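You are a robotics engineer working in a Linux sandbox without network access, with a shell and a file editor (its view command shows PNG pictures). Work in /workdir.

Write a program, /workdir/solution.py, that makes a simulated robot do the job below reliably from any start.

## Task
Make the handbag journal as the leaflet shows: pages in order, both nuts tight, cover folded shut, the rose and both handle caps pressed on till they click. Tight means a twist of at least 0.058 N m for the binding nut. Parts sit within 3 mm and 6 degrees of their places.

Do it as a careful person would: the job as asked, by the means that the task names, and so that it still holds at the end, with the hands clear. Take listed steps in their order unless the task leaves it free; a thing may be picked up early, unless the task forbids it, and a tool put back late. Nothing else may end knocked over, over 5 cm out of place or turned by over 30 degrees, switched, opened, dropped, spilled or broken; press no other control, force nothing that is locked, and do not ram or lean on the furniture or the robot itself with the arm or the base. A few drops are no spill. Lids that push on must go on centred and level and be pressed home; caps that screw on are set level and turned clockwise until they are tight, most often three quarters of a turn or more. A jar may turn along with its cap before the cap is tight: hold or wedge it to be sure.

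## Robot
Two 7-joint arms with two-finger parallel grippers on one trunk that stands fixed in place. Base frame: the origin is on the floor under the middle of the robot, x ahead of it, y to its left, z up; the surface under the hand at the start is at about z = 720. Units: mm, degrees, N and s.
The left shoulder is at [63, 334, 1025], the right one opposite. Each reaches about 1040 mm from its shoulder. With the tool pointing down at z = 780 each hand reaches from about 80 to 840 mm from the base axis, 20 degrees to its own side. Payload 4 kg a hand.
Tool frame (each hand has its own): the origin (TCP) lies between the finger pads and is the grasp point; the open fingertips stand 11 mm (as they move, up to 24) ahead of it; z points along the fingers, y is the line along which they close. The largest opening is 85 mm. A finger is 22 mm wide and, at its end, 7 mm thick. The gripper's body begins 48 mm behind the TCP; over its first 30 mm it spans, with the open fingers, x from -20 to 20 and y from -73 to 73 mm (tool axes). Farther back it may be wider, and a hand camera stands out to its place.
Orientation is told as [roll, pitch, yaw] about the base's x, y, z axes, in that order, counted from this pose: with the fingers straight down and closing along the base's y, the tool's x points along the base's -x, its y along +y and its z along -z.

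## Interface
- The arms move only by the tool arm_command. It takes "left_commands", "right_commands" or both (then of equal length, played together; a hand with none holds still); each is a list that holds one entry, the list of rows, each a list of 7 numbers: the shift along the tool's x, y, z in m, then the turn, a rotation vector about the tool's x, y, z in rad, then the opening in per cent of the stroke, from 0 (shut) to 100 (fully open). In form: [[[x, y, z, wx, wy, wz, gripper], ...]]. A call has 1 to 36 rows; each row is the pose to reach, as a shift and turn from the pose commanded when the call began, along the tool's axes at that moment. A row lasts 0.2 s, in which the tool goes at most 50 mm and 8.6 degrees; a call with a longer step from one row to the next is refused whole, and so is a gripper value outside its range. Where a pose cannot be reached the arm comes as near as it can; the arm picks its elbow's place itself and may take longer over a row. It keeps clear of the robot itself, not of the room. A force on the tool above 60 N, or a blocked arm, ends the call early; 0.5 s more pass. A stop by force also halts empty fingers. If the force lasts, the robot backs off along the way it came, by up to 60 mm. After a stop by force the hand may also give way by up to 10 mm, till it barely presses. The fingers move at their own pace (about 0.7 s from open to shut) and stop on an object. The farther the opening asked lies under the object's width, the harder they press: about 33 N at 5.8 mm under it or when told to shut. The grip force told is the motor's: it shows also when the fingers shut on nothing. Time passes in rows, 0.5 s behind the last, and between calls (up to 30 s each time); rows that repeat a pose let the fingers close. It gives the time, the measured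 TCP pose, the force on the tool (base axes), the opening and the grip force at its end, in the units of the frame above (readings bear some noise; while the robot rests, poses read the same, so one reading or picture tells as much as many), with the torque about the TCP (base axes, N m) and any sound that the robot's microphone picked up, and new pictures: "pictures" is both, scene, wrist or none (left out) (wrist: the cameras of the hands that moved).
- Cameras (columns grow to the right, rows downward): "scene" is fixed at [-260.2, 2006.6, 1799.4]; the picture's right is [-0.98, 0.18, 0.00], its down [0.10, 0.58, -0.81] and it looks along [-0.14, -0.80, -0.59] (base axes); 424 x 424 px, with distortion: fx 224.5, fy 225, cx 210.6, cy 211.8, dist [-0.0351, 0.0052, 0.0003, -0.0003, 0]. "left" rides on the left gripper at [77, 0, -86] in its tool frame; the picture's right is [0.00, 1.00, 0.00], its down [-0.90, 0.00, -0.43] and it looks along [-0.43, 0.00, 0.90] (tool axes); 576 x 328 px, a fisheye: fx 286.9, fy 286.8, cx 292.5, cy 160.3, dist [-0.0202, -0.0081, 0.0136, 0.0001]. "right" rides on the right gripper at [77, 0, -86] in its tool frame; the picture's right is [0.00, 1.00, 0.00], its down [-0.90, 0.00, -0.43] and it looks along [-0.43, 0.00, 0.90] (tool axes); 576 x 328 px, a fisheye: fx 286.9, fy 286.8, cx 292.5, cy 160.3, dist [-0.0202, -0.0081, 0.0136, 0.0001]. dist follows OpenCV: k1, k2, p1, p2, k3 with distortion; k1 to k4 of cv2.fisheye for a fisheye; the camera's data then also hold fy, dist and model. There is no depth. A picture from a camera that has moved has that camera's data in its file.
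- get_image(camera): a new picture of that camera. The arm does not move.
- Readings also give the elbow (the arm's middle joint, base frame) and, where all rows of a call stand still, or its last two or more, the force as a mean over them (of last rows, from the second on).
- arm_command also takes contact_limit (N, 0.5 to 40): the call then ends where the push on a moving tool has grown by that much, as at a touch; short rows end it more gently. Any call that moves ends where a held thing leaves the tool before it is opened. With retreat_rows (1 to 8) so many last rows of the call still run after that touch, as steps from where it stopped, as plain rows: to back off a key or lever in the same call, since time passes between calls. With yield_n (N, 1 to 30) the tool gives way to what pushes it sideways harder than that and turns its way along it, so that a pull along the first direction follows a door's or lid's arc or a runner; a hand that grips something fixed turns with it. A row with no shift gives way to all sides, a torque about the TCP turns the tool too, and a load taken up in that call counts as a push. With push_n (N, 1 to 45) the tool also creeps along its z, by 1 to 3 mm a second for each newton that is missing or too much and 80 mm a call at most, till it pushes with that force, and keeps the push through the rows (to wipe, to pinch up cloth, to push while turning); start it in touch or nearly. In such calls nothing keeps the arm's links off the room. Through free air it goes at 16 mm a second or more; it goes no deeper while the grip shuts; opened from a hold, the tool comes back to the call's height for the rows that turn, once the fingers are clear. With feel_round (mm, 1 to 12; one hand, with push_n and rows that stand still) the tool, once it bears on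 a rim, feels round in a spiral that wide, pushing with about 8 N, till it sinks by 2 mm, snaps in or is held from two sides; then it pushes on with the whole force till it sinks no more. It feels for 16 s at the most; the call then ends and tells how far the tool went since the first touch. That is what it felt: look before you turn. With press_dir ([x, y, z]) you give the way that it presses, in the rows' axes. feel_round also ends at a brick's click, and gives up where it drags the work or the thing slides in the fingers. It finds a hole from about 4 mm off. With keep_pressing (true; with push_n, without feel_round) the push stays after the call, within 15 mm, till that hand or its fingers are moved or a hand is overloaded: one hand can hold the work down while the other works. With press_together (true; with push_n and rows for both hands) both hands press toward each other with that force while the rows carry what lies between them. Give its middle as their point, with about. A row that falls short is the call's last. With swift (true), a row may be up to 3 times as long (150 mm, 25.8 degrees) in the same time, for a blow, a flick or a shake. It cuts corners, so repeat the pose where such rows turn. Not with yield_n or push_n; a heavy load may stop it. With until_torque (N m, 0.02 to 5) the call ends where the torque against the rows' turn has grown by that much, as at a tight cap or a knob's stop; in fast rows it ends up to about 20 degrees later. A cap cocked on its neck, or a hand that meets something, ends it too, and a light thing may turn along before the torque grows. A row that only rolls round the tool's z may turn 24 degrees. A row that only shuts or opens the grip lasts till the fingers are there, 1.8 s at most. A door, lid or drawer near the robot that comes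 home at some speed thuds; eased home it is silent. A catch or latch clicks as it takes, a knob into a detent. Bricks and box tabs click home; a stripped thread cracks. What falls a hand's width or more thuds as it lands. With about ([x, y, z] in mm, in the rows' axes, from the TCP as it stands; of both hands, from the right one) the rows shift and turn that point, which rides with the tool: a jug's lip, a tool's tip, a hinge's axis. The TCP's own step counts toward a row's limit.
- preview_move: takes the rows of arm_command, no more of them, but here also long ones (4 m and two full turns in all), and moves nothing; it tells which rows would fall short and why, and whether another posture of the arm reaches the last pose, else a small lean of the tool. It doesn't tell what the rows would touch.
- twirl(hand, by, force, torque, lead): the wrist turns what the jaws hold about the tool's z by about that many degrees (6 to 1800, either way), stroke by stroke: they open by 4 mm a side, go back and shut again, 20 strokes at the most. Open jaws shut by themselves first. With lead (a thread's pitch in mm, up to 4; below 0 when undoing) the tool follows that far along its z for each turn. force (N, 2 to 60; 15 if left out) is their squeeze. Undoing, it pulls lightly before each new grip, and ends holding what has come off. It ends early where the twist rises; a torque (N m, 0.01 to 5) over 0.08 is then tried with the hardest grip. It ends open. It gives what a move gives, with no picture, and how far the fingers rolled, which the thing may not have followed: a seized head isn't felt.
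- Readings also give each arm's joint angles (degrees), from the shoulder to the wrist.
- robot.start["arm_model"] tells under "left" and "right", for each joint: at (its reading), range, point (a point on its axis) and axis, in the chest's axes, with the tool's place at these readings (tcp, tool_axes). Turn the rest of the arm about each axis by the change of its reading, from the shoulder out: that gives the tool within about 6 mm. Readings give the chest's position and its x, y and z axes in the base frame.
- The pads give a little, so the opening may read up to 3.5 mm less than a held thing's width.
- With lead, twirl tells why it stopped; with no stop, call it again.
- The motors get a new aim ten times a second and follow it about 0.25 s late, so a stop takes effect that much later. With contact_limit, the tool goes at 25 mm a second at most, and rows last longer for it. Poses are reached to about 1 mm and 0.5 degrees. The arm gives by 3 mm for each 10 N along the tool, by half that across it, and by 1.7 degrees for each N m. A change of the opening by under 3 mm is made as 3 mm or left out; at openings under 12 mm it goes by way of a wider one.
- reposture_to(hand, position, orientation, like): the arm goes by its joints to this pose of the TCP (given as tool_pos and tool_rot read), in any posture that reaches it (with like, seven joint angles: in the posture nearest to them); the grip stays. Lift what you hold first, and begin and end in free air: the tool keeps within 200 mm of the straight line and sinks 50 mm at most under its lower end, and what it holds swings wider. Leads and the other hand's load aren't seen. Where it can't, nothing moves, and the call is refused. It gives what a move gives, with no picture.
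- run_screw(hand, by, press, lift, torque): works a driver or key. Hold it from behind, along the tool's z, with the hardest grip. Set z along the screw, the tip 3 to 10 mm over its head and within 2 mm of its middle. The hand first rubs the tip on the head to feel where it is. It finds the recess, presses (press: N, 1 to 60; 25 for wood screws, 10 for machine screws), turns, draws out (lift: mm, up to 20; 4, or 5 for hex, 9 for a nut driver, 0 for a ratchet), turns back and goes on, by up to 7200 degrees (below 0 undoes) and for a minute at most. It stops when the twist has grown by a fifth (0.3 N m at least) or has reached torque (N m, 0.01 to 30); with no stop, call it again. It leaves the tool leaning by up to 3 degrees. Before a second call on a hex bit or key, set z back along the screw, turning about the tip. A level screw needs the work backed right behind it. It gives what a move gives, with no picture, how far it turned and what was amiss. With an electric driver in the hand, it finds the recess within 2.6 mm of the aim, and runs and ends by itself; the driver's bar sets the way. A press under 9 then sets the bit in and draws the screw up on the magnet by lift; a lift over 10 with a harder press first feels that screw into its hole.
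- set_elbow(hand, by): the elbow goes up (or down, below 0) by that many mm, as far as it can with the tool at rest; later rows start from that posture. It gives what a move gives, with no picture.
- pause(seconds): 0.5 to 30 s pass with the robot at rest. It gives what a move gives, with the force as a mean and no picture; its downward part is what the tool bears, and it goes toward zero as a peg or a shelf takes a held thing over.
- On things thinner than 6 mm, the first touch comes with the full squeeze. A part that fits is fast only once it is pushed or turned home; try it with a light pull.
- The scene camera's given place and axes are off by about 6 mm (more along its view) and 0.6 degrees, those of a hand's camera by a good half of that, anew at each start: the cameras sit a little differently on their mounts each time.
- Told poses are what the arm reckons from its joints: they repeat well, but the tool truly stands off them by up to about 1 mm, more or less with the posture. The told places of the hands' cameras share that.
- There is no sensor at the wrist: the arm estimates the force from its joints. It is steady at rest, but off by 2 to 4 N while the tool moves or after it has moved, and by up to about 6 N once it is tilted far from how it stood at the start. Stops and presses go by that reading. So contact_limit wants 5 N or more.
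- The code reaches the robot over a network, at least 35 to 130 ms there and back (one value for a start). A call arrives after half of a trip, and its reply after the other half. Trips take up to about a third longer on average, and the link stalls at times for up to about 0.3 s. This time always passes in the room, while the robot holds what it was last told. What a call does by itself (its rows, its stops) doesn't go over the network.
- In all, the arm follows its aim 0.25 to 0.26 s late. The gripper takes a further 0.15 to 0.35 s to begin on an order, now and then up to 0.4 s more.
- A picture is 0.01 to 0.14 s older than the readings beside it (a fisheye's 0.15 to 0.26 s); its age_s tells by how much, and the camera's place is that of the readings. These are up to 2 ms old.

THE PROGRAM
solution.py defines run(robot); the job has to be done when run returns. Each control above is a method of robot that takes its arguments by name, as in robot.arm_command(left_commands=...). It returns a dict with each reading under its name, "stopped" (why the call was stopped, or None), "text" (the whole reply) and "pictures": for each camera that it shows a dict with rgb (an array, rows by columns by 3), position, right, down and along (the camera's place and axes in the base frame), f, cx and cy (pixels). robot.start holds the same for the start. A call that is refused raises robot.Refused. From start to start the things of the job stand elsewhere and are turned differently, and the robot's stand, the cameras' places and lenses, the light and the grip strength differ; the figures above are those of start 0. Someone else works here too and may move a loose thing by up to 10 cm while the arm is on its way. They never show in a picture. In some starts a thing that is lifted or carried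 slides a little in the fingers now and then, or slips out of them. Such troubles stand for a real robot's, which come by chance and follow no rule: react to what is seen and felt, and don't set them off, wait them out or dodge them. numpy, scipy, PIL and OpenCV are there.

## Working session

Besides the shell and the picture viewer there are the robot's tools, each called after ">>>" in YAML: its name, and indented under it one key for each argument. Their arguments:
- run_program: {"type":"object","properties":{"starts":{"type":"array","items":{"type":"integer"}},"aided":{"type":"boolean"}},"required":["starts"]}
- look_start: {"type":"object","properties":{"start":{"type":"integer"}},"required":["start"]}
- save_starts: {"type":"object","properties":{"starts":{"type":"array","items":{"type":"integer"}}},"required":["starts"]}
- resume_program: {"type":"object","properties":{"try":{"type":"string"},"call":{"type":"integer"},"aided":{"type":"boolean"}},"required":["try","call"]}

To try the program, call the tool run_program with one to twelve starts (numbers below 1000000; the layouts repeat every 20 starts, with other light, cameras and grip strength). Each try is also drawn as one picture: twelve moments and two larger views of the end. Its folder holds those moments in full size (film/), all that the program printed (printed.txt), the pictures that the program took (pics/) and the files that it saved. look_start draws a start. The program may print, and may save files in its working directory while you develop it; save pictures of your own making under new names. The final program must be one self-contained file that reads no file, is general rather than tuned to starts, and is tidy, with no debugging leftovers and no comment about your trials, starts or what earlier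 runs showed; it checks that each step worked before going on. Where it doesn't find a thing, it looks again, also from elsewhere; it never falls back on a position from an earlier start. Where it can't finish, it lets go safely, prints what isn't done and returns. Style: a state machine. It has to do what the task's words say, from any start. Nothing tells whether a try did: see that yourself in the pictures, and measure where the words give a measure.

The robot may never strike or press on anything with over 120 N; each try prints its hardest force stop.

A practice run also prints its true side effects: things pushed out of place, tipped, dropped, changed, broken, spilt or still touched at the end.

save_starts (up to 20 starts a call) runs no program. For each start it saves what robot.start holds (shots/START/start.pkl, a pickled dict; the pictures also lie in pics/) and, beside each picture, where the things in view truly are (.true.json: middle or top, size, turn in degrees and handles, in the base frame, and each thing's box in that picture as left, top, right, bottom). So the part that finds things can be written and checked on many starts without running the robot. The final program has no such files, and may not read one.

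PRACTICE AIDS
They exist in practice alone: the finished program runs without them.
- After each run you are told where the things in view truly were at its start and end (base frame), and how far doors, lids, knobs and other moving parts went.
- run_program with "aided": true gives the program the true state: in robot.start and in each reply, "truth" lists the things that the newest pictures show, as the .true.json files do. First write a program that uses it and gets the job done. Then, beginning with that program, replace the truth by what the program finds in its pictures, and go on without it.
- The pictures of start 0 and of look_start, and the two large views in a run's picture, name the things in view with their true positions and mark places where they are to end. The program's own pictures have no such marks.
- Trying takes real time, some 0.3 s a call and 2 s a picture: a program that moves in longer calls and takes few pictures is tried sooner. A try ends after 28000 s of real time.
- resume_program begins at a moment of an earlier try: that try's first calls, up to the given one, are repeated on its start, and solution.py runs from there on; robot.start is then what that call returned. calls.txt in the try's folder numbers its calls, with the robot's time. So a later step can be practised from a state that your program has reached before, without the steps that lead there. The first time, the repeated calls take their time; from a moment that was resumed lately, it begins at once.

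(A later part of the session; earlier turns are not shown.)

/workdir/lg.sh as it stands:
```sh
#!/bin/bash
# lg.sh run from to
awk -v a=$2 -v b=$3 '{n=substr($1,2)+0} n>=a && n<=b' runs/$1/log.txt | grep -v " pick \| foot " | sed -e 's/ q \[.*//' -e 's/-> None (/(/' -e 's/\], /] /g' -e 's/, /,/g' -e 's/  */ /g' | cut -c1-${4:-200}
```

>>> run_program:
  starts: [212,213,214,215,216,217,218,219,220,221,222,223]

```text
start 212: the program ran to its end; ended at 998 s after 463 calls; force stops 0; side effects: none; picture: runs/033_start212/film.png
truly, at the start (base frame, mm): journal cover middle [549.0, 59.0, 753.0], turned -90.0 degrees; board page middle [384.0, 80.0, 735.0], turned -90.0 degrees; board page middle [384.0, -105.0, 735.0], turned -90.0 degrees; board page middle [384.0, 265.0, 735.0], turned -90.0 degrees; board page middle [384.0, -13.0, 735.0], turned -90.0 degrees; board page middle [384.0, 172.0, 735.0], turned -90.0 degrees; bead handle middle [558.0, -201.0, 736.0], turned -133.0 degrees; binding nut middle [486.0, 293.0, 730.0], turned 105.0 degrees; binding nut middle [537.0, 264.0, 730.0], turned -71.0 degrees; rose button middle [355.0, 370.0, 732.0], turned -109.0 degrees; handle cap middle [364.0, -304.0, 732.0], turned -136.0 degrees; handle cap middle [434.0, -154.0, 732.0], turned 49.0 degrees; journal cover front panel middle [549.0, 182.0, 735.0], turned to -0.0 degrees (shut 90.0, open 0.0); journal cover flap middle [549.0, -48.0, 735.0], turned to -0.0 degrees (shut 90.0, open 0.0); handle rest middle [529.0, -236.0, 730.0], turned -90.0 degrees; journal cover spine middle [549.0, 123.0, 735.0], turned to 0.0 degrees (shut 90.0, open 0.0)
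truly, at the end (base frame, mm): journal cover middle [556.0, 59.0, 752.0], turned -90.0 degrees; bead handle middle [556.0, -23.0, 739.0], turned -90.0 degrees; rose button middle [555.0, 37.0, 769.0], turned -34.0 degrees; handle rest middle [530.0, -236.0, 730.0], turned -90.0 degrees
truly, parts that move: journal cover front panel turns from 90 (shut) to 0 (open) degrees: -0 at the start, -0.1 to 95.2 on the way, 87.7 at the end; journal cover flap turns from 90 (shut) to 0 (open) degrees: -0 at the start, -0.1 to 99.2 on the way, 93.1 at the end; journal cover spine turns from 90 (shut) to 0 (open) degrees: 0 at the start, 0 to 97.3 on the way, 91.9 at the end; journal cover top strip turns from 90 (shut) to 0 (open) degrees: -0 at the start, -0.5 to 93.2 on the way, 86.2 at the end
SURVEY@0 SEAT_COVE@2 CALIBRATE@3 SEAT_COVE@32 CALIBRATE@33 STACK_PAG@33 STACK_PAG@51 STACK_PAG@68 STACK_PAG@85 STACK_PAG@102 STACK_PAG@119 SET_NUTS@119 SET_NUTS@143 SET_NUTS@166 TIGHTEN_N@166 TIGHTEN_N@221 TIGHTEN_N@271 MAKE_ROOM@271 MAKE_ROOM@296 FOLD_FRON@306 FOLD_FLAP@340 PRESS_ROS@360 LAY_HANDL@386 LAY_HANDL@403 PRESS_CAP@405 PRESS_CAP@428 PRESS_CAP@452 CHECK@452 The journal is finished.
end 463 997.7 real 2330

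start 213: the program ran to its end; ended at 991 s after 456 calls; force stops 0; side effects: none; picture: runs/033_start213/film.png
truly, at the start (base frame, mm): journal cover middle [501.0, 94.0, 753.0], turned -88.0 degrees; board page middle [335.0, 110.0, 735.0], turned -88.0 degrees; board page middle [341.0, -75.0, 735.0], turned -88.0 degrees; board page middle [330.0, 295.0, 735.0], turned -88.0 degrees; board page middle [338.0, 18.0, 735.0], turned -88.0 degrees; board page middle [332.0, 203.0, 735.0], turned -88.0 degrees; bead handle middle [513.0, -286.0, 733.0], turned 55.0 degrees; binding nut middle [282.0, 381.0, 730.0], turned -58.0 degrees; binding nut middle [506.0, 471.0, 730.0], turned 74.0 degrees; rose button middle [312.0, 462.0, 732.0], turned -98.0 degrees; handle cap middle [288.0, -234.0, 732.0], turned 86.0 degrees; handle cap middle [320.0, -278.0, 732.0], turned 34.0 degrees; journal cover flap middle [504.0, -13.0, 735.0], turned to -0.0 degrees (shut 90.0, open 0.0); journal cover top strip middle [503.0, 29.0, 735.0], turned to -0.0 degrees (shut 90.0, open 0.0); page rest middle [335.0, 106.0, 730.0], turned -88.0 degrees; project board middle [430.0, 113.0, 723.0], turned -88.0 degrees
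truly, at the end (base frame, mm): journal cover middle [509.0, 97.0, 752.0], turned -88.0 degrees; rose button middle [510.0, 75.0, 769.0], turned -36.0 degrees; handle rest middle [491.0, -201.0, 730.0], turned -88.0 degrees; journal cover spine middle [507.0, 148.0, 747.0], turned to 89.5 degrees (shut 90.0, open 0.0); project board middle [431.0, 113.0, 723.0], turned -88.0 degrees
truly, parts that move: journal cover flap turns from 90 (shut) to 0 (open) degrees: -0 at the start, -0.1 to 99.1 on the way, 93.1 at the end; journal cover top strip turns from 90 (shut) to 0 (open) degrees: -0 at the start, -0.1 to 93.9 on the way, 86.3 at the end; journal cover front panel turns from 90 (shut) to 0 (open) degrees: -0 at the start, -0.1 to 97.7 on the way, 90.1 at the end; journal cover spine turns from 90 (shut) to 0 (open) degrees: 0 at the start, 0 to 95.8 on the way, 89.5 at the end
SURVEY@0 SEAT_COVE@2 CALIBRATE@3 SEAT_COVE@32 CALIBRATE@33 STACK_PAG@33 STACK_PAG@51 STACK_PAG@68 STACK_PAG@85 STACK_PAG@102 STACK_PAG@119 SET_NUTS@119 SET_NUTS@142 SET_NUTS@166 TIGHTEN_N@166 TIGHTEN_N@221 TIGHTEN_N@271 MAKE_ROOM@271 FOLD_FRON@283 FOLD_FLAP@316 PRESS_ROS@335 LAY_HANDL@360 LAY_HANDL@377 PRESS_CAP@379 PRESS_CAP@401 PRESS_CAP@445 CHECK@445 The journal is finished.
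end 456 990.8 real 2335

start 214: the program ran to its end; ended at 1024 s after 467 calls; force stops 0; side effects: none; picture: runs/033_start214/film.png
truly, at the start (base frame, mm): journal cover middle [584.0, 130.0, 753.0], turned -89.0 degrees; board page middle [419.0, 147.0, 735.0], turned -89.0 degrees; board page middle [423.0, -38.0, 735.0], turned -89.0 degrees; board page middle [414.0, 332.0, 735.0], turned -89.0 degrees; board page middle [421.0, 54.0, 735.0], turned -89.0 degrees; board page middle [416.0, 239.0, 735.0], turned -89.0 degrees; bead handle middle [577.0, -96.0, 736.0], turned 27.0 degrees; binding nut middle [519.0, 517.0, 730.0], turned -157.0 degrees; binding nut middle [575.0, 360.0, 730.0], turned 166.0 degrees; rose button middle [421.0, 510.0, 732.0], turned 50.0 degrees; handle cap middle [463.0, -166.0, 732.0], turned 159.0 degrees; handle cap middle [379.0, -180.0, 732.0], turned -142.0 degrees; page rest middle [419.0, 143.0, 730.0], turned -89.0 degrees; journal cover front panel middle [581.0, 253.0, 735.0], turned to -0.0 degrees (shut 90.0, open 0.0); journal cover flap middle [587.0, 23.0, 735.0], turned to -0.0 degrees (shut 90.0, open 0.0); journal cover top strip middle [586.0, 65.0, 735.0], turned to -0.0 degrees (shut 90.0, open 0.0)
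truly, at the end (base frame, mm): journal cover middle [592.0, 130.0, 752.0], turned -88.0 degrees; bead handle middle [595.0, 49.0, 739.0], turned -88.0 degrees; rose button middle [593.0, 108.0, 769.0], turned 67.0 degrees; page rest middle [420.0, 143.0, 730.0], turned -89.0 degrees; journal cover spine middle [591.0, 181.0, 747.0], turned to 91.4 degrees (shut 90.0, open 0.0); project board middle [515.0, 149.0, 723.0], turned -89.0 degrees; handle rest middle [573.0, -165.0, 730.0], turned -89.0 degrees
truly, parts that move: journal cover front panel turns from 90 (shut) to 0 (open) degrees: -0 at the start, -0.1 to 96.7 on the way, 88.3 at the end; journal cover flap turns from 90 (shut) to 0 (open) degrees: -0 at the start, -0.1 to 99.1 on the way, 93.1 at the end; journal cover top strip turns from 90 (shut) to 0 (open) degrees: -0 at the start, -0.1 to 97.6 on the way, 86.2 at the end; journal cover spine turns from 90 (shut) to 0 (open) degrees: 0 at the start, 0 to 99.2 on the way, 91.4 at the end
SURVEY@0 SEAT_COVE@2 CALIBRATE@3 SEAT_COVE@32 CALIBRATE@33 STACK_PAG@33 STACK_PAG@54 STACK_PAG@71 STACK_PAG@88 STACK_PAG@105 STACK_PAG@122 SET_NUTS@122 SET_NUTS@146 SET_NUTS@168 TIGHTEN_N@168 TIGHTEN_N@223 TIGHTEN_N@273 MAKE_ROOM@273 MAKE_ROOM@297 FOLD_FRON@307 FOLD_FLAP@342 PRESS_ROS@361 LAY_HANDL@387 LAY_HANDL@404 PRESS_CAP@406 PRESS_CAP@432 PRESS_CAP@456 CHECK@456 The journal is finished.
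end 467 1023.9 real 2401

start 215: the program ran to its end; ended at 1002 s after 472 calls; force stops 0; side effects: none; picture: runs/033_start215/film.png
truly, at the start (base frame, mm): journal cover middle [510.0, 227.0, 746.0], turned 85.0 degrees; board page middle [328.0, -2.0, 735.0], turned -90.0 degrees; board page middle [329.0, -187.0, 735.0], turned -90.0 degrees; board page middle [326.0, 183.0, 735.0], turned -90.0 degrees; board page middle [329.0, -95.0, 735.0], turned -90.0 degrees; board page middle [327.0, 90.0, 735.0], turned -90.0 degrees; bead handle middle [564.0, -372.0, 729.0], turned -155.0 degrees; binding nut middle [356.0, 368.0, 730.0], turned 58.0 degrees; rose button middle [359.0, 297.0, 732.0], turned -90.0 degrees; handle cap middle [411.0, -419.0, 726.0], turned 102.0 degrees; handle cap middle [296.0, -322.0, 732.0], turned -172.0 degrees; pressing block middle [493.0, -5.0, 730.0], turned -90.0 degrees; handbag journal leaflet middle [731.0, -8.0, 853.0], turned -91.0 degrees; journal cover flap middle [520.0, 333.0, 734.0], turned to 2.4 degrees (shut 90.0, open 0.0); project board middle [423.0, -1.0, 723.0], turned -90.0 degrees; journal cover top strip middle [516.0, 291.0, 729.0], turned to 5.5 degrees (shut 90.0, open 0.0)
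truly, at the end (base frame, mm): journal cover middle [497.0, -22.0, 752.0], turned -90.0 degrees; bead handle middle [497.0, -105.0, 739.0], turned -90.0 degrees; rose button middle [497.0, -44.0, 769.0], turned -15.0 degrees; handle rest middle [476.0, -317.0, 730.0], turned -90.0 degrees
truly, parts that move: journal cover flap turns from 90 (shut) to 0 (open) degrees: 2.4 at the start, -0.1 to 99.2 on the way, 93.1 at the end; journal cover top strip turns from 90 (shut) to 0 (open) degrees: 5.5 at the start, -0.1 to 93.5 on the way, 86.2 at the end; journal cover spine turns from 90 (shut) to 0 (open) degrees: 4.5 at the start, 0 to 100.8 on the way, 92.5 at the end; journal cover front panel turns from 90 (shut) to 0 (open) degrees: 2.6 at the start, 0 to 95.4 on the way, 87.1 at the end
SURVEY@0 SEAT_COVE@4 SEAT_COVE@22 CALIBRATE@24 SEAT_COVE@53 CALIBRATE@54 STACK_PAG@54 STACK_PAG@72 STACK_PAG@89 STACK_PAG@106 STACK_PAG@123 STACK_PAG@140 SET_NUTS@140 SET_NUTS@164 SET_NUTS@188 TIGHTEN_N@188 TIGHTEN_N@243 TIGHTEN_N@293 MAKE_ROOM@293 FOLD_FRON@305 FOLD_FLAP@340 PRESS_ROS@359 LAY_HANDL@395 LAY_HANDL@412 PRESS_CAP@414 PRESS_CAP@437 PRESS_CAP@461 CHECK@461 The journal is finished.
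end 472 1001.9 real 2275

start 216: the program ran to its end; ended at 1366 s after 641 calls; force stops 0; side effects: none; picture: runs/033_start216/film.png
truly, at the start (base frame, mm): journal cover middle [601.0, 44.0, 753.0], turned -88.0 degrees; board page middle [435.0, 60.0, 735.0], turned -88.0 degrees; board page middle [442.0, -125.0, 735.0], turned -88.0 degrees; board page middle [429.0, 245.0, 735.0], turned -88.0 degrees; board page middle [439.0, -33.0, 735.0], turned -88.0 degrees; board page middle [432.0, 152.0, 735.0], turned -88.0 degrees; bead handle middle [672.0, -263.0, 733.0], turned 130.0 degrees; binding nut middle [350.0, 351.0, 727.0], turned 85.0 degrees; binding nut middle [591.0, 284.0, 730.0], turned -130.0 degrees; rose button middle [414.0, 415.0, 732.0], turned -163.0 degrees; handle cap middle [516.0, -88.0, 732.0], turned -79.0 degrees; handle cap middle [384.0, -270.0, 732.0], turned 47.0 degrees; journal cover flap middle [605.0, -63.0, 735.0], turned to -0.0 degrees (shut 90.0, open 0.0); journal cover top strip middle [603.0, -21.0, 735.0], turned to -0.0 degrees (shut 90.0, open 0.0); handle rest middle [591.0, -251.0, 730.0], turned -88.0 degrees; pressing block middle [601.0, 61.0, 730.0], turned -88.0 degrees
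truly, at the end (base frame, mm): journal cover middle [612.0, 43.0, 752.0], turned -84.0 degrees; bead handle middle [620.0, -39.0, 739.0], turned -84.0 degrees; rose button middle [614.0, 21.0, 769.0], turned -112.0 degrees; handle cap middle [683.0, 16.0, 747.0], turned 11.0 degrees; handle rest middle [592.0, -251.0, 730.0], turned -88.0 degrees
truly, parts that move: journal cover flap turns from 90 (shut) to 0 (open) degrees: -0 at the start, -0.1 to 99.2 on the way, 93.1 at the end; journal cover top strip turns from 90 (shut) to 0 (open) degrees: -0 at the start, -0.1 to 93.6 on the way, 86.2 at the end; journal cover front panel turns from 90 (shut) to 0 (open) degrees: -0 at the start, -0.1 to 97.3 on the way, 88.7 at the end; journal cover spine turns from 90 (shut) to 0 (open) degrees: 0 at the start, 0 to 97.3 on the way, 91 at the end
SURVEY@0 SEAT_COVE@2 CALIBRATE@3 SEAT_COVE@32 CALIBRATE@33 STACK_PAG@33 STACK_PAG@51 STACK_PAG@68 Trouble while stacking the pages: the green page has slid in the fingers
STACK_PAG@84 STACK_PAG@102 STACK_PAG@119 STACK_PAG@136 SET_NUTS@136 SET_NUTS@160 SET_NUTS@332 TIGHTEN_N@332 TIGHTEN_N@387 TIGHTEN_N@437 MAKE_ROOM@437 FOLD_FRON@449 FOLD_FLAP@483 PRESS_ROS@503 LAY_HANDL@528 LAY_HANDL@545 PRESS_CAP@547 PRESS_CAP@580 PRESS_CAP@630 CHECK@630 The journal is finished.
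end 641 1366.3 real 2650

start 217: the program ran to its end; ended at 1077 s after 491 calls; force stops 0; side effects: none; picture: runs/033_start217/film.png
truly, at the start (base frame, mm): journal cover middle [607.0, 16.0, 753.0], turned -90.0 degrees; board page middle [442.0, 38.0, 735.0], turned -90.0 degrees; board page middle [441.0, -147.0, 735.0], turned -90.0 degrees; board page middle [444.0, 223.0, 735.0], turned -90.0 degrees; board page middle [442.0, -54.0, 735.0], turned -90.0 degrees; board page middle [443.0, 131.0, 735.0], turned -90.0 degrees; bead handle middle [600.0, -265.0, 735.0], turned 6.0 degrees; binding nut middle [479.0, 346.0, 730.0], turned -75.0 degrees; binding nut middle [659.0, 263.0, 730.0], turned 100.0 degrees; rose button middle [418.0, 379.0, 732.0], turned 102.0 degrees; handle cap middle [378.0, -227.0, 732.0], turned 143.0 degrees; handle cap middle [443.0, -230.0, 732.0], turned -173.0 degrees; page rest middle [442.0, 34.0, 730.0], turned -90.0 degrees; journal cover flap middle [606.0, -91.0, 735.0], turned to -0.0 degrees (shut 90.0, open 0.0); journal cover top strip middle [607.0, -49.0, 735.0], turned to -0.0 degrees (shut 90.0, open 0.0); project board middle [537.0, 38.0, 723.0], turned -90.0 degrees
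truly, at the end (base frame, mm): journal cover middle [617.0, 19.0, 752.0], turned -90.0 degrees; bead handle middle [618.0, -63.0, 739.0], turned -89.0 degrees; rose button middle [617.0, -3.0, 769.0], turned 162.0 degrees; handle rest middle [586.0, -279.0, 730.0], turned -90.0 degrees
truly, parts that move: journal cover flap turns from 90 (shut) to 0 (open) degrees: -0 at the start, -0.1 to 99 on the way, 93 at the end; journal cover top strip turns from 90 (shut) to 0 (open) degrees: -0 at the start, -0.1 to 99 on the way, 86.4 at the end; journal cover front panel turns from 90 (shut) to 0 (open) degrees: -0 at the start, -0.1 to 97.6 on the way, 88.7 at the end; journal cover spine turns from 90 (shut) to 0 (open) degrees: 0 at the start, 0 to 97.8 on the way, 91 at the end
SURVEY@0 SEAT_COVE@2 CALIBRATE@3 SEAT_COVE@32 CALIBRATE@33 STACK_PAG@33 STACK_PAG@54 STACK_PAG@71 STACK_PAG@88 STACK_PAG@105 STACK_PAG@122 SET_NUTS@122 SET_NUTS@145 SET_NUTS@169 TIGHTEN_N@169 TIGHTEN_N@224 TIGHTEN_N@274 MAKE_ROOM@274 MAKE_ROOM@298 FOLD_FRON@308 FOLD_FLAP@342 PRESS_ROS@362 LAY_HANDL@399 LAY_HANDL@416 PRESS_CAP@418 PRESS_CAP@440 PRESS_CAP@480 CHECK@480 The journal is finished.
end 491 1077.2 real 2481

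start 218: the program ran to its end; ended at 1375 s after 625 calls; force stops 0; side effects: hj cap0 is still touched; picture: runs/033_start218/film.png
truly, at the start (base frame, mm): journal cover middle [635.0, 137.0, 753.0], turned 108.0 degrees; board page middle [480.0, 30.0, 735.0], turned -90.0 degrees; board page middle [480.0, -155.0, 735.0], turned -90.0 degrees; board page middle [480.0, 215.0, 735.0], turned -90.0 degrees; board page middle [480.0, -62.0, 735.0], turned -90.0 degrees; board page middle [480.0, 123.0, 735.0], turned -90.0 degrees; bead handle middle [667.0, -219.0, 735.0], turned 136.0 degrees; binding nut middle [611.0, 369.0, 730.0], turned 34.0 degrees; binding nut middle [695.0, 314.0, 730.0], turned -58.0 degrees; rose button middle [515.0, 373.0, 732.0], turned -137.0 degrees; handle cap middle [540.0, -217.0, 732.0], turned 176.0 degrees; handle cap middle [513.0, -370.0, 726.0], turned -175.0 degrees; handle rest middle [625.0, -286.0, 730.0], turned -90.0 degrees; page rest middle [480.0, 26.0, 730.0], turned -90.0 degrees; project board middle [575.0, 30.0, 723.0], turned -90.0 degrees; pressing block middle [645.0, 26.0, 730.0], turned -90.0 degrees
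truly, at the end (base frame, mm): journal cover middle [726.0, -38.0, 785.0], turned -99.0 degrees; bead handle middle [719.0, -120.0, 769.0], turned -98.0 degrees; rose button middle [715.0, -59.0, 799.0], turned -101.0 degrees; handle cap middle [783.0, -82.0, 809.0], turned 96.0 degrees; journal cover flap middle [718.0, -62.0, 793.0], turned to 91.8 degrees (shut 90.0, open 0.0); journal cover top strip middle [720.0, -89.0, 780.0], turned to 87.6 degrees (shut 90.0, open 0.0); journal cover front panel middle [723.0, -32.0, 793.0], turned to 92.2 degrees (shut 90.0, open 0.0); journal cover spine middle [736.0, 13.0, 782.0], turned to 87.4 degrees (shut 90.0, open 0.0); handbag journal leaflet middle [925.0, -78.0, 853.0], turned -87.0 degrees; pressing block middle [652.0, 25.0, 730.0], turned -89.0 degrees; handle rest middle [638.0, -267.0, 730.0], turned -74.0 degrees; project board middle [576.0, 30.0, 723.0], turned -90.0 degrees; page rest middle [483.0, 30.0, 730.0], turned -89.0 degrees
truly, parts that move: journal cover flap turns from 90 (shut) to 0 (open) degrees: -0 at the start, -0.1 to 99.2 on the way, 91.8 at the end; journal cover top strip turns from 90 (shut) to 0 (open) degrees: -0.1 at the start, -0.1 to 93.4 on the way, 87.6 at the end; journal cover spine turns from 90 (shut) to 0 (open) degrees: -0.1 at the start, -0.1 to 100.5 on the way, 87.4 at the end; journal cover front panel turns from 90 (shut) to 0 (open) degrees: -0 at the start, -0 to 96.5 on the way, 92.2 at the end
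SURVEY@0 SEAT_COVE@3 SEAT_COVE@21 CALIBRATE@23 SEAT_COVE@52 CALIBRATE@53 STACK_PAG@53 STACK_PAG@71 STACK_PAG@88 STACK_PAG@105 STACK_PAG@122 STACK_PAG@139 SET_NUTS@139 SET_NUTS@164 SET_NUTS@186 TIGHTEN_N@186 TIGHTEN_N@241 TIGHTEN_N@291 MAKE_ROOM@291 MAKE_ROOM@315 FOLD_FRON@325 FOLD_FLAP@358 PRESS_ROS@377 LAY_HANDL@403 LAY_HANDL@420 PRESS_CAP@422 Trouble while pressing the caps on: the cover is not where it was
PRESS_CAP@458 Trouble while pressing the caps on: the fingers met something before they were round the part
PRESS_CAP@471 Trouble while pressing the caps on: the fingers met something before they were round the part
PRESS_CAP@484 Trouble while pressing the caps on: the fingers met something before they were round the part
PRESS_CAP@505 Trouble while pressing the caps on: the cover is not where it was
PRESS_CAP@548 Trouble while pressing the caps on: the fingers met something before they were round the part
PRESS_CAP@569 Trouble while pressing the caps on: the cap has slid in the fingers
PRESS_CAP@604 Trouble while pressing the caps on: the cover is not where it was
end 625 1374.5 real 2861
QUIT

start 219: the program ran to its end; ended at 1042 s after 479 calls; force stops 0; side effects: none; picture: runs/033_start219/film.png
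truly, at the start (base frame, mm): journal cover middle [596.0, 47.0, 753.0], turned -91.0 degrees; board page middle [431.0, 70.0, 735.0], turned -91.0 degrees; board page middle [429.0, -115.0, 735.0], turned -91.0 degrees; board page middle [433.0, 255.0, 735.0], turned -91.0 degrees; board page middle [430.0, -23.0, 735.0], turned -91.0 degrees; board page middle [432.0, 162.0, 735.0], turned -91.0 degrees; bead handle middle [630.0, -251.0, 735.0], turned -161.0 degrees; binding nut middle [554.0, 371.0, 730.0], turned 5.0 degrees; binding nut middle [631.0, 258.0, 730.0], turned 72.0 degrees; rose button middle [468.0, 433.0, 732.0], turned 99.0 degrees; handle cap middle [416.0, -250.0, 732.0], turned -107.0 degrees; handle cap middle [378.0, -271.0, 732.0], turned 74.0 degrees; journal cover flap middle [595.0, -60.0, 735.0], turned to -0.0 degrees (shut 90.0, open 0.0); handle rest middle [573.0, -248.0, 730.0], turned -91.0 degrees; journal cover top strip middle [595.0, -18.0, 735.0], turned to -0.0 degrees (shut 90.0, open 0.0); pressing block middle [596.0, 64.0, 730.0], turned -91.0 degrees
truly, at the end (base frame, mm): journal cover middle [608.0, 49.0, 752.0], turned -89.0 degrees; bead handle middle [608.0, -33.0, 739.0], turned -89.0 degrees; rose button middle [608.0, 27.0, 769.0], turned 122.0 degrees; handle rest middle [574.0, -248.0, 730.0], turned -91.0 degrees
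truly, parts that move: journal cover flap turns from 90 (shut) to 0 (open) degrees: -0 at the start, -0.1 to 99.1 on the way, 93 at the end; journal cover top strip turns from 90 (shut) to 0 (open) degrees: -0 at the start, -0.1 to 93.4 on the way, 86.3 at the end; journal cover front panel turns from 90 (shut) to 0 (open) degrees: -0 at the start, -0.1 to 97.5 on the way, 87.8 at the end; journal cover spine turns from 90 (shut) to 0 (open) degrees: 0 at the start, 0 to 101.1 on the way, 91.9 at the end
SURVEY@0 SEAT_COVE@2 CALIBRATE@3 SEAT_COVE@32 CALIBRATE@33 STACK_PAG@33 STACK_PAG@57 STACK_PAG@74 STACK_PAG@91 STACK_PAG@108 STACK_PAG@125 SET_NUTS@125 SET_NUTS@149 SET_NUTS@171 TIGHTEN_N@171 TIGHTEN_N@226 TIGHTEN_N@276 MAKE_ROOM@276 FOLD_FRON@293 FOLD_FLAP@327 PRESS_ROS@347 LAY_HANDL@383 LAY_HANDL@400 PRESS_CAP@402 PRESS_CAP@434 PRESS_CAP@468 CHECK@468 The journal is finished.
end 479 1041.9 real 2552

start 220: the program ran to its end; ended at 1262 s after 575 calls; force stops 0; side effects: none; picture: runs/033_start220/film.png
truly, at the start (base frame, mm): journal cover middle [594.0, 155.0, 753.0], turned 91.0 degrees; board page middle [430.0, 54.0, 735.0], turned -88.0 degrees; board page middle [438.0, -130.0, 735.0], turned -88.0 degrees; board page middle [423.0, 239.0, 735.0], turned -88.0 degrees; board page middle [434.0, -38.0, 735.0], turned -88.0 degrees; board page middle [427.0, 147.0, 735.0], turned -88.0 degrees; bead handle middle [603.0, -210.0, 735.0], turned -134.0 degrees; binding nut middle [355.0, 300.0, 730.0], turned 81.0 degrees; binding nut middle [587.0, 418.0, 730.0], turned 59.0 degrees; rose button middle [547.0, 356.0, 732.0], turned 138.0 degrees; handle cap middle [439.0, -237.0, 732.0], turned 16.0 degrees; handle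 cap middle [382.0, -252.0, 732.0], turned 133.0 degrees; handle rest middle [588.0, -256.0, 730.0], turned -88.0 degrees; journal cover flap middle [591.0, 262.0, 734.0], turned to -0.0 degrees (shut 90.0, open 0.0); journal cover front panel middle [597.0, 32.0, 735.0], turned to -0.0 degrees (shut 90.0, open 0.0); journal cover top strip middle [592.0, 220.0, 735.0], turned to -0.1 degrees (shut 90.0, open 0.0)
truly, at the end (base frame, mm): journal cover middle [601.0, 40.0, 752.0], turned -88.0 degrees; bead handle middle [605.0, -42.0, 739.0], turned -87.0 degrees; rose button middle [602.0, 18.0, 769.0], turned -145.0 degrees; handle rest middle [589.0, -255.0, 730.0], turned -88.0 degrees
truly, parts that move: journal cover flap turns from 90 (shut) to 0 (open) degrees: -0 at the start, -0.1 to 99.1 on the way, 93.1 at the end; journal cover front panel turns from 90 (shut) to 0 (open) degrees: -0 at the start, -0.1 to 96.6 on the way, 88.6 at the end; journal cover top strip turns from 90 (shut) to 0 (open) degrees: -0.1 at the start, -0.1 to 93.6 on the way, 86.3 at the end; journal cover spine turns from 90 (shut) to 0 (open) degrees: -0 at the start, -0 to 98.9 on the way, 91.1 at the end
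SURVEY@0 SEAT_COVE@3 SEAT_COVE@20 CALIBRATE@21 SEAT_COVE@50 CALIBRATE@51 STACK_PAG@51 STACK_PAG@69 STACK_PAG@86 STACK_PAG@103 STACK_PAG@120 STACK_PAG@137 SET_NUTS@137 SET_NUTS@194 SET_NUTS@272 TIGHTEN_N@272 TIGHTEN_N@327 TIGHTEN_N@377 MAKE_ROOM@377 MAKE_ROOM@402 FOLD_FRON@412 FOLD_FLAP@445 PRESS_ROS@464 LAY_HANDL@488 LAY_HANDL@505 PRESS_CAP@507 PRESS_CAP@540 PRESS_CAP@564 CHECK@564 The journal is finished.
end 575 1261.9 real 2539

start 221: the program ran to its end; ended at 1473 s after 679 calls; force stops 0; side effects: hj cap0 is still touched; picture: runs/033_start221/film.png
truly, at the start (base frame, mm): journal cover middle [593.0, 351.0, 749.0], turned 80.0 degrees; board page middle [437.0, 194.0, 735.0], turned -90.0 degrees; board page middle [436.0, 9.0, 735.0], turned -90.0 degrees; board page middle [438.0, 379.0, 735.0], turned -90.0 degrees; board page middle [437.0, 102.0, 735.0], turned -90.0 degrees; board page middle [438.0, 287.0, 735.0], turned -90.0 degrees; bead handle middle [580.0, -165.0, 733.0], turned -59.0 degrees; binding nut middle [525.0, 475.0, 730.0], turned 47.0 degrees; binding nut middle [658.0, 515.0, 730.0], turned 75.0 degrees; rose button middle [379.0, 491.0, 732.0], turned 118.0 degrees; handle cap middle [527.0, 15.0, 732.0], turned 103.0 degrees; handle cap middle [407.0, -104.0, 732.0], turned 50.0 degrees; page rest middle [437.0, 190.0, 730.0], turned -90.0 degrees; handle rest middle [581.0, -123.0, 730.0], turned -90.0 degrees; project board middle [532.0, 194.0, 723.0], turned -90.0 degrees; journal cover front panel middle [572.0, 228.0, 739.0], turned to -0.4 degrees (shut 90.0, open 0.0)
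truly, at the end (base frame, mm): journal cover middle [610.0, 173.0, 752.0], turned -89.0 degrees; board page middle [610.0, 194.0, 737.0], turned -89.0 degrees; board page middle [610.0, 194.0, 740.0], turned -89.0 degrees; bead handle middle [612.0, 91.0, 739.0], turned -88.0 degrees; rose button middle [610.0, 151.0, 769.0], turned -150.0 degrees; handle cap middle [672.0, 135.0, 790.0], turned 19.0 degrees; handle cap middle [410.0, -105.0, 732.0], turned 51.0 degrees; journal cover flap middle [610.0, 148.0, 763.0], turned to 93.1 degrees (shut 90.0, open 0.0); journal cover front panel middle [610.0, 176.0, 761.0], turned to 86.9 degrees (shut 90.0, open 0.0); pressing block middle [609.0, 190.0, 730.0], turned -90.0 degrees; journal cover spine middle [609.0, 223.0, 747.0], turned to 92.8 degrees (shut 90.0, open 0.0); project board middle [533.0, 194.0, 723.0], turned -90.0 degrees; handbag journal leaflet middle [858.0, 37.0, 853.0], turned -98.0 degrees; page rest middle [438.0, 190.0, 730.0], turned -90.0 degrees; handle rest middle [582.0, -122.0, 730.0], turned -90.0 degrees
truly, parts that move: journal cover front panel turns from 90 (shut) to 0 (open) degrees: -0.4 at the start, -0.4 to 95.4 on the way, 86.9 at the end; journal cover top strip turns from 90 (shut) to 0 (open) degrees: 2.7 at the start, -0.1 to 93 on the way, 86.2 at the end; journal cover flap turns from 90 (shut) to 0 (open) degrees: 1.3 at the start, -0.1 to 99.1 on the way, 93.1 at the end; journal cover spine turns from 90 (shut) to 0 (open) degrees: -0.9 at the start, -0.9 to 100.2 on the way, 92.8 at the end
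SURVEY@0 SEAT_COVE@4 SEAT_COVE@22 CALIBRATE@23 SEAT_COVE@52 CALIBRATE@53 STACK_PAG@53 STACK_PAG@77 STACK_PAG@94 STACK_PAG@111 STACK_PAG@128 STACK_PAG@145 SET_NUTS@145 SET_NUTS@168 SET_NUTS@264 TIGHTEN_N@264 TIGHTEN_N@319 TIGHTEN_N@369 MAKE_ROOM@369 FOLD_FRON@386 FOLD_FLAP@419 PRESS_ROS@439 LAY_HANDL@465 LAY_HANDL@482 PRESS_CAP@484 Trouble while pressing the caps on: the right arm stopped: out of reach
PRESS_CAP@506 Trouble while pressing the caps on: the right arm stopped: out of reach
PRESS_CAP@527 Trouble while pressing the caps on: the right arm stopped: out of reach
PRESS_CAP@548 Trouble while pressing the caps on: the right arm stopped: out of reach
PRESS_CAP@573 Trouble while pressing the caps on: the right arm stopped: out of reach
PRESS_CAP@594 Trouble while pressing the caps on: the right arm stopped: out of reach
PRESS_CAP@615 Trouble while pressing the caps on: the right arm stopped: out of reach
PRESS_CAP@649 Trouble while pressing the caps on: the right arm stopped: out of reach
end 679 1472.8 real 2622
QUIT

start 222: the program ran to its end; ended at 1111 s after 500 calls; force stops 0; side effects: none; picture: runs/033_start222/film.png
truly, at the start (base frame, mm): journal cover middle [544.0, 44.0, 751.0], turned 97.0 degrees; board page middle [380.0, -86.0, 735.0], turned -90.0 degrees; board page middle [382.0, -271.0, 735.0], turned -90.0 degrees; board page middle [379.0, 99.0, 735.0], turned -90.0 degrees; board page middle [381.0, -179.0, 735.0], turned -90.0 degrees; board page middle [380.0, 6.0, 735.0], turned -90.0 degrees; bead handle middle [539.0, -269.0, 736.0], turned 162.0 degrees; binding nut middle [366.0, 249.0, 730.0], turned -30.0 degrees; binding nut middle [521.0, 249.0, 730.0], turned -84.0 degrees; rose button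 middle [417.0, 216.0, 732.0], turned 17.0 degrees; handle cap middle [406.0, -326.0, 732.0], turned 78.0 degrees; handle cap middle [336.0, -423.0, 732.0], turned -16.0 degrees; journal cover flap middle [532.0, 149.0, 728.0], turned to 0.5 degrees (shut 90.0, open 0.0); journal cover front panel middle [558.0, -79.0, 740.0], turned to -0.3 degrees (shut 90.0, open 0.0); journal cover top strip middle [537.0, 107.0, 730.0], turned to 0.9 degrees (shut 90.0, open 0.0); pressing block middle [545.0, -90.0, 730.0], turned -90.0 degrees
truly, at the end (base frame, mm): journal cover middle [550.0, -106.0, 752.0], turned -88.0 degrees; bead handle middle [553.0, -188.0, 739.0], turned -88.0 degrees; rose button middle [550.0, -128.0, 769.0], turned 65.0 degrees; handle rest middle [528.0, -402.0, 730.0], turned -90.0 degrees; journal cover top strip middle [551.0, -158.0, 748.0], turned to 86.3 degrees (shut 90.0, open 0.0); journal cover flap middle [550.0, -130.0, 763.0], turned to 93.1 degrees (shut 90.0, open 0.0)
truly, parts that move: journal cover flap turns from 90 (shut) to 0 (open) degrees: 0.5 at the start, -0.1 to 99.1 on the way, 93.1 at the end; journal cover front panel turns from 90 (shut) to 0 (open) degrees: -0.3 at the start, -0.3 to 97 on the way, 89.2 at the end; journal cover top strip turns from 90 (shut) to 0 (open) degrees: 0.9 at the start, -0.3 to 93.7 on the way, 86.3 at the end; journal cover spine turns from 90 (shut) to 0 (open) degrees: -0.8 at the start, -0.9 to 97.4 on the way, 90.4 at the end
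SURVEY@0 SEAT_COVE@3 SEAT_COVE@19 SEAT_COVE@38 CALIBRATE@39 SEAT_COVE@68 CALIBRATE@69 STACK_PAG@69 STACK_PAG@87 STACK_PAG@104 STACK_PAG@121 STACK_PAG@138 STACK_PAG@155 SET_NUTS@155 SET_NUTS@191 SET_NUTS@214 TIGHTEN_N@214 TIGHTEN_N@269 TIGHTEN_N@319 MAKE_ROOM@319 FOLD_FRON@331 FOLD_FLAP@366 PRESS_ROS@385 LAY_HANDL@412 LAY_HANDL@429 PRESS_CAP@431 PRESS_CAP@465 PRESS_CAP@489 CHECK@489 The journal is finished.
end 500 1110.5 real 2488

start 223: the program ran to its end; ended at 1062 s after 484 calls; force stops 0; side effects: none; picture: runs/033_start223/film.png
truly, at the start (base frame, mm): journal cover middle [494.0, 73.0, 753.0], turned 93.0 degrees; board page middle [337.0, 118.0, 735.0], turned -90.0 degrees; board page middle [336.0, -67.0, 735.0], turned -90.0 degrees; board page middle [338.0, 303.0, 735.0], turned -90.0 degrees; board page middle [337.0, 25.0, 735.0], turned -90.0 degrees; board page middle [337.0, 210.0, 735.0], turned -90.0 degrees; bead handle middle [546.0, -192.0, 734.0], turned 120.0 degrees; binding nut middle [351.0, 355.0, 730.0], turned -61.0 degrees; binding nut middle [565.0, 413.0, 730.0], turned -40.0 degrees; rose button middle [396.0, 466.0, 732.0], turned 75.0 degrees; handle cap middle [344.0, -192.0, 732.0], turned -135.0 degrees; handle cap middle [289.0, -219.0, 732.0], turned -174.0 degrees; journal cover spine middle [497.0, 9.0, 735.0], turned to -0.0 degrees (shut 90.0, open 0.0); journal cover front panel middle [500.0, -50.0, 734.0], turned to -0.1 degrees (shut 90.0, open 0.0); page rest middle [337.0, 114.0, 730.0], turned -90.0 degrees; project board middle [432.0, 118.0, 723.0], turned -90.0 degrees
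truly, at the end (base frame, mm): journal cover middle [510.0, 102.0, 752.0], turned -90.0 degrees; bead handle middle [511.0, 19.0, 739.0], turned -90.0 degrees; rose button middle [510.0, 80.0, 769.0], turned 150.0 degrees; handle rest middle [481.0, -198.0, 730.0], turned -91.0 degrees; journal cover spine middle [510.0, 152.0, 747.0], turned to 91.7 degrees (shut 90.0, open 0.0); project board middle [433.0, 118.0, 723.0], turned -90.0 degrees; page rest middle [338.0, 114.0, 730.0], turned -90.0 degrees
truly, parts that move: journal cover spine turns from 90 (shut) to 0 (open) degrees: -0 at the start, -0 to 100.6 on the way, 91.7 at the end; journal cover front panel turns from 90 (shut) to 0 (open) degrees: -0.1 at the start, -0.1 to 95.2 on the way, 87.9 at the end; journal cover flap turns from 90 (shut) to 0 (open) degrees: 0 at the start, -0.1 to 99.1 on the way, 93.1 at the end; journal cover top strip turns from 90 (shut) to 0 (open) degrees: 0 at the start, -0.1 to 93.4 on the way, 86.2 at the end
SURVEY@0 SEAT_COVE@3 SEAT_COVE@20 CALIBRATE@21 SEAT_COVE@50 CALIBRATE@51 STACK_PAG@51 STACK_PAG@69 STACK_PAG@86 Trouble while stacking the pages: the green page has slid in the fingers
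STACK_PAG@102 STACK_PAG@120 STACK_PAG@137 STACK_PAG@154 SET_NUTS@154 SET_NUTS@177 SET_NUTS@201 TIGHTEN_N@201 TIGHTEN_N@256 TIGHTEN_N@306 MAKE_ROOM@306 FOLD_FRON@318 FOLD_FLAP@352 PRESS_ROS@372 LAY_HANDL@407 LAY_HANDL@424 PRESS_CAP@426 PRESS_CAP@450 PRESS_CAP@473 CHECK@473 The journal is finished.
end 484 1062.2 real 2476
```

```bash
cd /workdir; ./lg.sh 033_start221 484 530 230 | grep -v "locate\|leads"
```

```text
[484 1092s] fit_bag V484 ([609.4,173.3,734.7] 91.4,0.0) -> ([609.6,172.9,734.7] 91.4,0.0)
[484 1092s] fit_handle ['V484'] ([610.4,138.9,737.7] 91.4,0.0) -> ([610.0,138.9,738.7] 91.7,0.9)
[484 1092s] == PRESS_CAPS real 2364
[490 1104s] fit_part ['V487','V490'] cap [406.1,-104.13,732.0] -> [([407.6,-103.5,725.4] 0.0,0.0),0.53]
[490 1104s] weakest_side ['V487','V490'] -> 0.48
[494 1117s] fit_edges ['V494','V487','V490'] -> [([407.6,-103.5,725.3] 15.0,0.0),0.94]
[496 1120s] right touch ([406.6,-103.7,766.9] -165.0,168.0) ([406.6,-103.7,752.2] -165.0,168.0) -> False ([406.1,-104.1,751.9] -165.0,167.7) w 28.5 F [-1.2,0.2,0.4]
[498 1122s] right grip 0 ([406.9,-103.9,753.0] -165.0,167.6) w 12.9 F [-0.9,-0.1,0.6]
[500 1128s] ! arm_command right hand out of reach,approached as far as the arm can: row 15 (row 15: joint 4 at its end (1 is at the shoulder); short by 6.0 mm and 0.0 degrees)
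[500 1128s] XX Trouble the right arm stopped: out of reach
[504 1137s] right touch ([406.9,-103.9,753.0] -165.0,167.6) -> False ([406.5,-103.7,752.8] -164.7,167.7) w 12.9 F [0.0,0.8,0.8]
[505 1138s] right grip 18.9 ([406.4,-103.7,752.8] -164.8,167.7) w 18.7 F [-0.3,0.7,0.5]
[506 1140s] == PRESS_CAPS real 2401
[512 1149s] fit_part ['V509','V512'] cap [406.57,-103.49,732.0] -> [([407.3,-103.4,725.6] 0.0,0.0),0.61]
[512 1149s] weakest_side ['V509','V512'] -> 0.59
[515 1157s] fit_edges ['V515','V509','V512'] -> [([407.3,-103.5,725.6] -15.0,0.0),0.93]
[517 1160s] right touch ([406.3,-103.2,767.2] 165.0,168.0) ([406.3,-103.2,752.5] 165.0,168.0) -> False ([406.5,-103.3,752.2] 165.2,168.0) w 28.9 F [-0.9,0.7,-0.3]
[519 1162s] right grip 0 ([406.6,-103.1,753.9] 165.2,168.0) w 12.9 F [-0.9,0.7,-0.8]
[521 1168s] ! arm_command right hand out of reach,approached as far as the arm can: row 15 (row 15: joint 4 at its end (1 is at the shoulder); short by 7.0 mm and 0.0 degrees)
[521 1168s] XX Trouble the right arm stopped: out of reach
[525 1177s] right touch ([406.6,-103.1,753.9] 165.2,168.0) -> False ([407.7,-103.8,753.5] 165.3,168.3) w 12.9 F [-0.6,-1.4,0.7]
[526 1178s] right grip 18.9 ([407.7,-103.8,753.5] 165.3,168.2) w 18.7 F [-0.5,-1.3,0.9]
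[527 1180s] == PRESS_CAPS real 2430
```

```bash
cd /workdir && ./lg.sh 033_start218 403 510 230 | grep -v "locate\|leads"
```

```text
[403 910s] == LAY_HANDLE real 2179
[405 916s] fit_bag V405 ([648.3,9.2,735.7] 91.7,0.0) -> ([647.4,8.3,735.7] 92.2,0.0)
[405 916s] fit_handle ['V405'] ([648.7,-25.7,738.7] 92.2,0.0) -> None
[406 920s] spot_handle V406 -> [([699.0,-304.5,736.0] -44.0,0.0),0.81]
[406 920s] fit_handle ['V406'] ([699.0,-304.5,736.0] -44.0,0.0) -> ([701.5,-302.9,733.0] -42.6,4.0)
[408 927s] fit_handle ['V408','V406'] ([701.5,-302.9,733.0] -42.6,4.0) -> ([701.7,-303.3,732.5] -42.9,4.7)
[410 931s] right touch ([631.5,-237.0,774.2] -132.7,175.3) ([631.5,-237.0,757.5] -132.7,175.3) -> True ([631.3,-236.3,759.5] -132.6,175.4) w 28.4 F [-1.9,-1.2,4.8]
[412 934s] right grip 0 ([631.6,-236.9,759.3] -132.6,175.4) w 10.8 F [0.8,-0.7,1.8]
[415 941s] likeliest ['V415'] -> ([649.1,-25.5,782.3] 91.8,0.2)
[415 941s] fit_handle ['V415'] ([649.1,-25.5,782.3] 91.8,0.2) -> ([648.9,-27.0,781.5] 92.5,1.6)
[418 949s] right touch ([652.4,-122.8,776.3] 1.6,178.6) ([652.4,-122.8,761.3] 1.6,178.6) -> False ([652.3,-122.9,761.2] 1.4,178.6) w 10.8 F [-0.3,0.8,-0.8]
[419 950s] right grip 20.8 ([652.3,-122.9,761.4] 1.9,178.6) w 20.4 F [-0.7,0.4,-0.5]
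[420 952s] == LAY_HANDLE real 2231
[422 956s] fit_bag V422 ([647.4,8.3,735.7] 92.2,0.0) -> ([648.0,8.1,735.7] 92.2,0.0)
[422 956s] fit_handle ['V422'] ([649.3,-25.8,738.7] 92.2,0.0) -> ([648.4,-25.8,739.8] 92.5,1.0)
[422 956s] == PRESS_CAPS real 2235
[428 968s] fit_part ['V425','V428'] cap [540.6,-217.23,732.0] -> [([541.4,-216.5,726.1] 0.0,0.0),0.52]
[428 968s] weakest_side ['V425','V428'] -> 0.45
[431 978s] fit_edges ['V431','V425','V428'] -> [([541.5,-216.4,725.8] -120.0,0.0),0.95]
[433 981s] right touch ([542.2,-215.2,767.4] 60.0,174.0) ([542.2,-215.2,752.7] 60.0,174.0) -> False ([542.6,-215.3,752.8] 60.4,174.0) w 28.8 F [-0.8,-1.1,0.5]
[435 983s] right grip 0 ([542.6,-215.5,754.1] 60.4,174.0) w 12.8 F [-0.5,-0.5,0.7]
[437 988s] fit_held V437 cap ([716.5,-22.5,786.1] 167.6,0.1) -> ([716.1,-22.9,786.1] 167.6,0.1)
[437 988s] fit_bag V437 ([648.0,8.1,735.7] 92.2,0.0) -> None
[439 991s] fit_bag V439 ([648.0,8.1,735.7] 92.2,0.0) -> ([645.4,9.5,735.7] 92.5,0.0)
[443 997s] right touch ([716.5,-21.8,781.0] -12.1,174.0) ([716.5,-21.8,769.5] -12.1,174.0) -> True ([717.0,-21.7,778.3] -12.2,174.0) w 12.8 F [-2.2,0.4,-0.7]
[444 1004s] ! arm_command the right tool went since the first touch: [-0.7,-7.1,-8.6]|heard: snap|stopped in row 10 (right hand): it sank and bears again,or is held from two sides; the commanded pose is now the measured one
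[444 1004s] right push 9 ([716.6,-28.7,769.6] -12.1,174.1) w 12.8 F [-1.0,-0.2,-0.2]
[445 1006s] right push 3 ([716.7,-28.6,769.6] -12.1,174.1) w 12.8 F [-2.3,-0.7,3.0]
[447 1009s] fit_held V447 cap ([714.3,-21.4,785.2] 167.5,0.1) -> ([715.1,-21.6,785.2] 167.5,0.1)
[447 1009s] fit_bag V447 ([645.4,9.5,735.7] 92.5,0.0) -> None
[449 1012s] fit_bag V449 ([645.4,9.5,735.7] 92.5,0.0) -> None
[450 1014s] fit_bag V450 ([645.4,9.5,735.7] 92.5,0.0) -> None
[451 1016s] fit_bag V451 ([645.4,9.5,735.7] 92.5,0.0) -> None
[451 1016s] XX Trouble the cover is not where it was
[456 1024s] right touch ([542.6,-215.5,754.1] 60.4,174.0) -> True ([543.1,-214.9,769.3] 60.6,174.0) w 12.8 F [-0.3,1.7,1.0]
[457 1025s] right grip 18.8 ([542.9,-215.8,768.9] 60.5,174.2) w 18.4 F [-0.7,0.0,1.0]
[458 1027s] == PRESS_CAPS real 2393
[463 1035s] fit_part ['V460','V463'] cap [540.94,-219.33,732.0] -> [([542.0,-215.7,739.6] 0.0,0.0),0.42]
[463 1035s] weakest_side ['V460','V463'] -> 0.38
[466 1043s] fit_edges ['V466','V460','V463'] -> [([542.1,-216.0,740.2] -105.0,0.0),0.87]
[469 1048s] right touch ([542.5,-214.5,781.7] 75.0,174.0) ([542.5,-214.5,767.0] 75.0,174.0) -> True ([542.2,-214.8,775.8] 75.0,174.1) w 28.8 F [-2.1,-1.5,1.5]
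[469 1048s] XX Trouble the fingers met something before they were round the part
[470 1049s] right grip 34.8 ([542.8,-214.2,775.5] 75.0,173.7) w 34.8 F [-0.9,-2.1,2.0]
[471 1051s] == PRESS_CAPS real 2420
[476 1060s] fit_part ['V473','V476'] cap [541.2,-220.22,732.0] -> [([542.1,-215.9,740.1] 0.0,0.0),0.41]
[476 1060s] weakest_side ['V473','V476'] -> 0.38
[479 1068s] fit_edges ['V479','V473','V476'] -> [([542.3,-216.0,740.5] -75.0,0.0),0.86]
[482 1073s] right touch ([541.9,-214.6,782.1] 105.0,174.0) ([541.9,-214.6,767.4] 105.0,174.0) -> True ([541.4,-214.1,775.8] 105.1,174.1) w 29.6 F [-1.0,-1.5,2.2]
[482 1073s] XX Trouble the fingers met something before they were round the part
[483 1074s] right grip 35.6 ([541.9,-213.9,775.4] 105.1,174.1) w 35.2 F [1.2,-0.3,1.2]
[484 1075s] == PRESS_CAPS real 2444
[491 1089s] fit_part ['V488','V491'] cap [486.18,-342.15,732.0] -> [([485.8,-340.9,736.0] 6.8,40.9),0.43]
[497 1106s] fit_part ['V488','V491','V494','V497'] cap [486.18,-342.15,732.0] -> [([485.7,-340.9,736.4] 8.9,41.9),0.35]
[497 1106s] weakest_side ['V488','V491','V494','V497'] -> 0.37
[503 1118s] right touch ([490.1,-345.1,772.9] -31.0,170.0) ([490.1,-345.1,758.2] -31.0,170.0) -> True ([490.0,-345.3,775.0] -31.1,169.6) w 28.8 F [-1.0,-1.8,2.1]
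[503 1118s] XX Trouble the fingers met something before they were round the part
[504 1119s] right grip 34.8 ([490.1,-344.2,775.2] -31.1,169.6) w 34.8 F [0.0,-1.2,1.4]
[505 1120s] == PRESS_CAPS real 2482
[510 1129s] fit_part ['V507','V510'] cap [492.16,-334.45,732.0] -> [([492.8,-337.2,736.9] 0.0,180.0),0.2]
```

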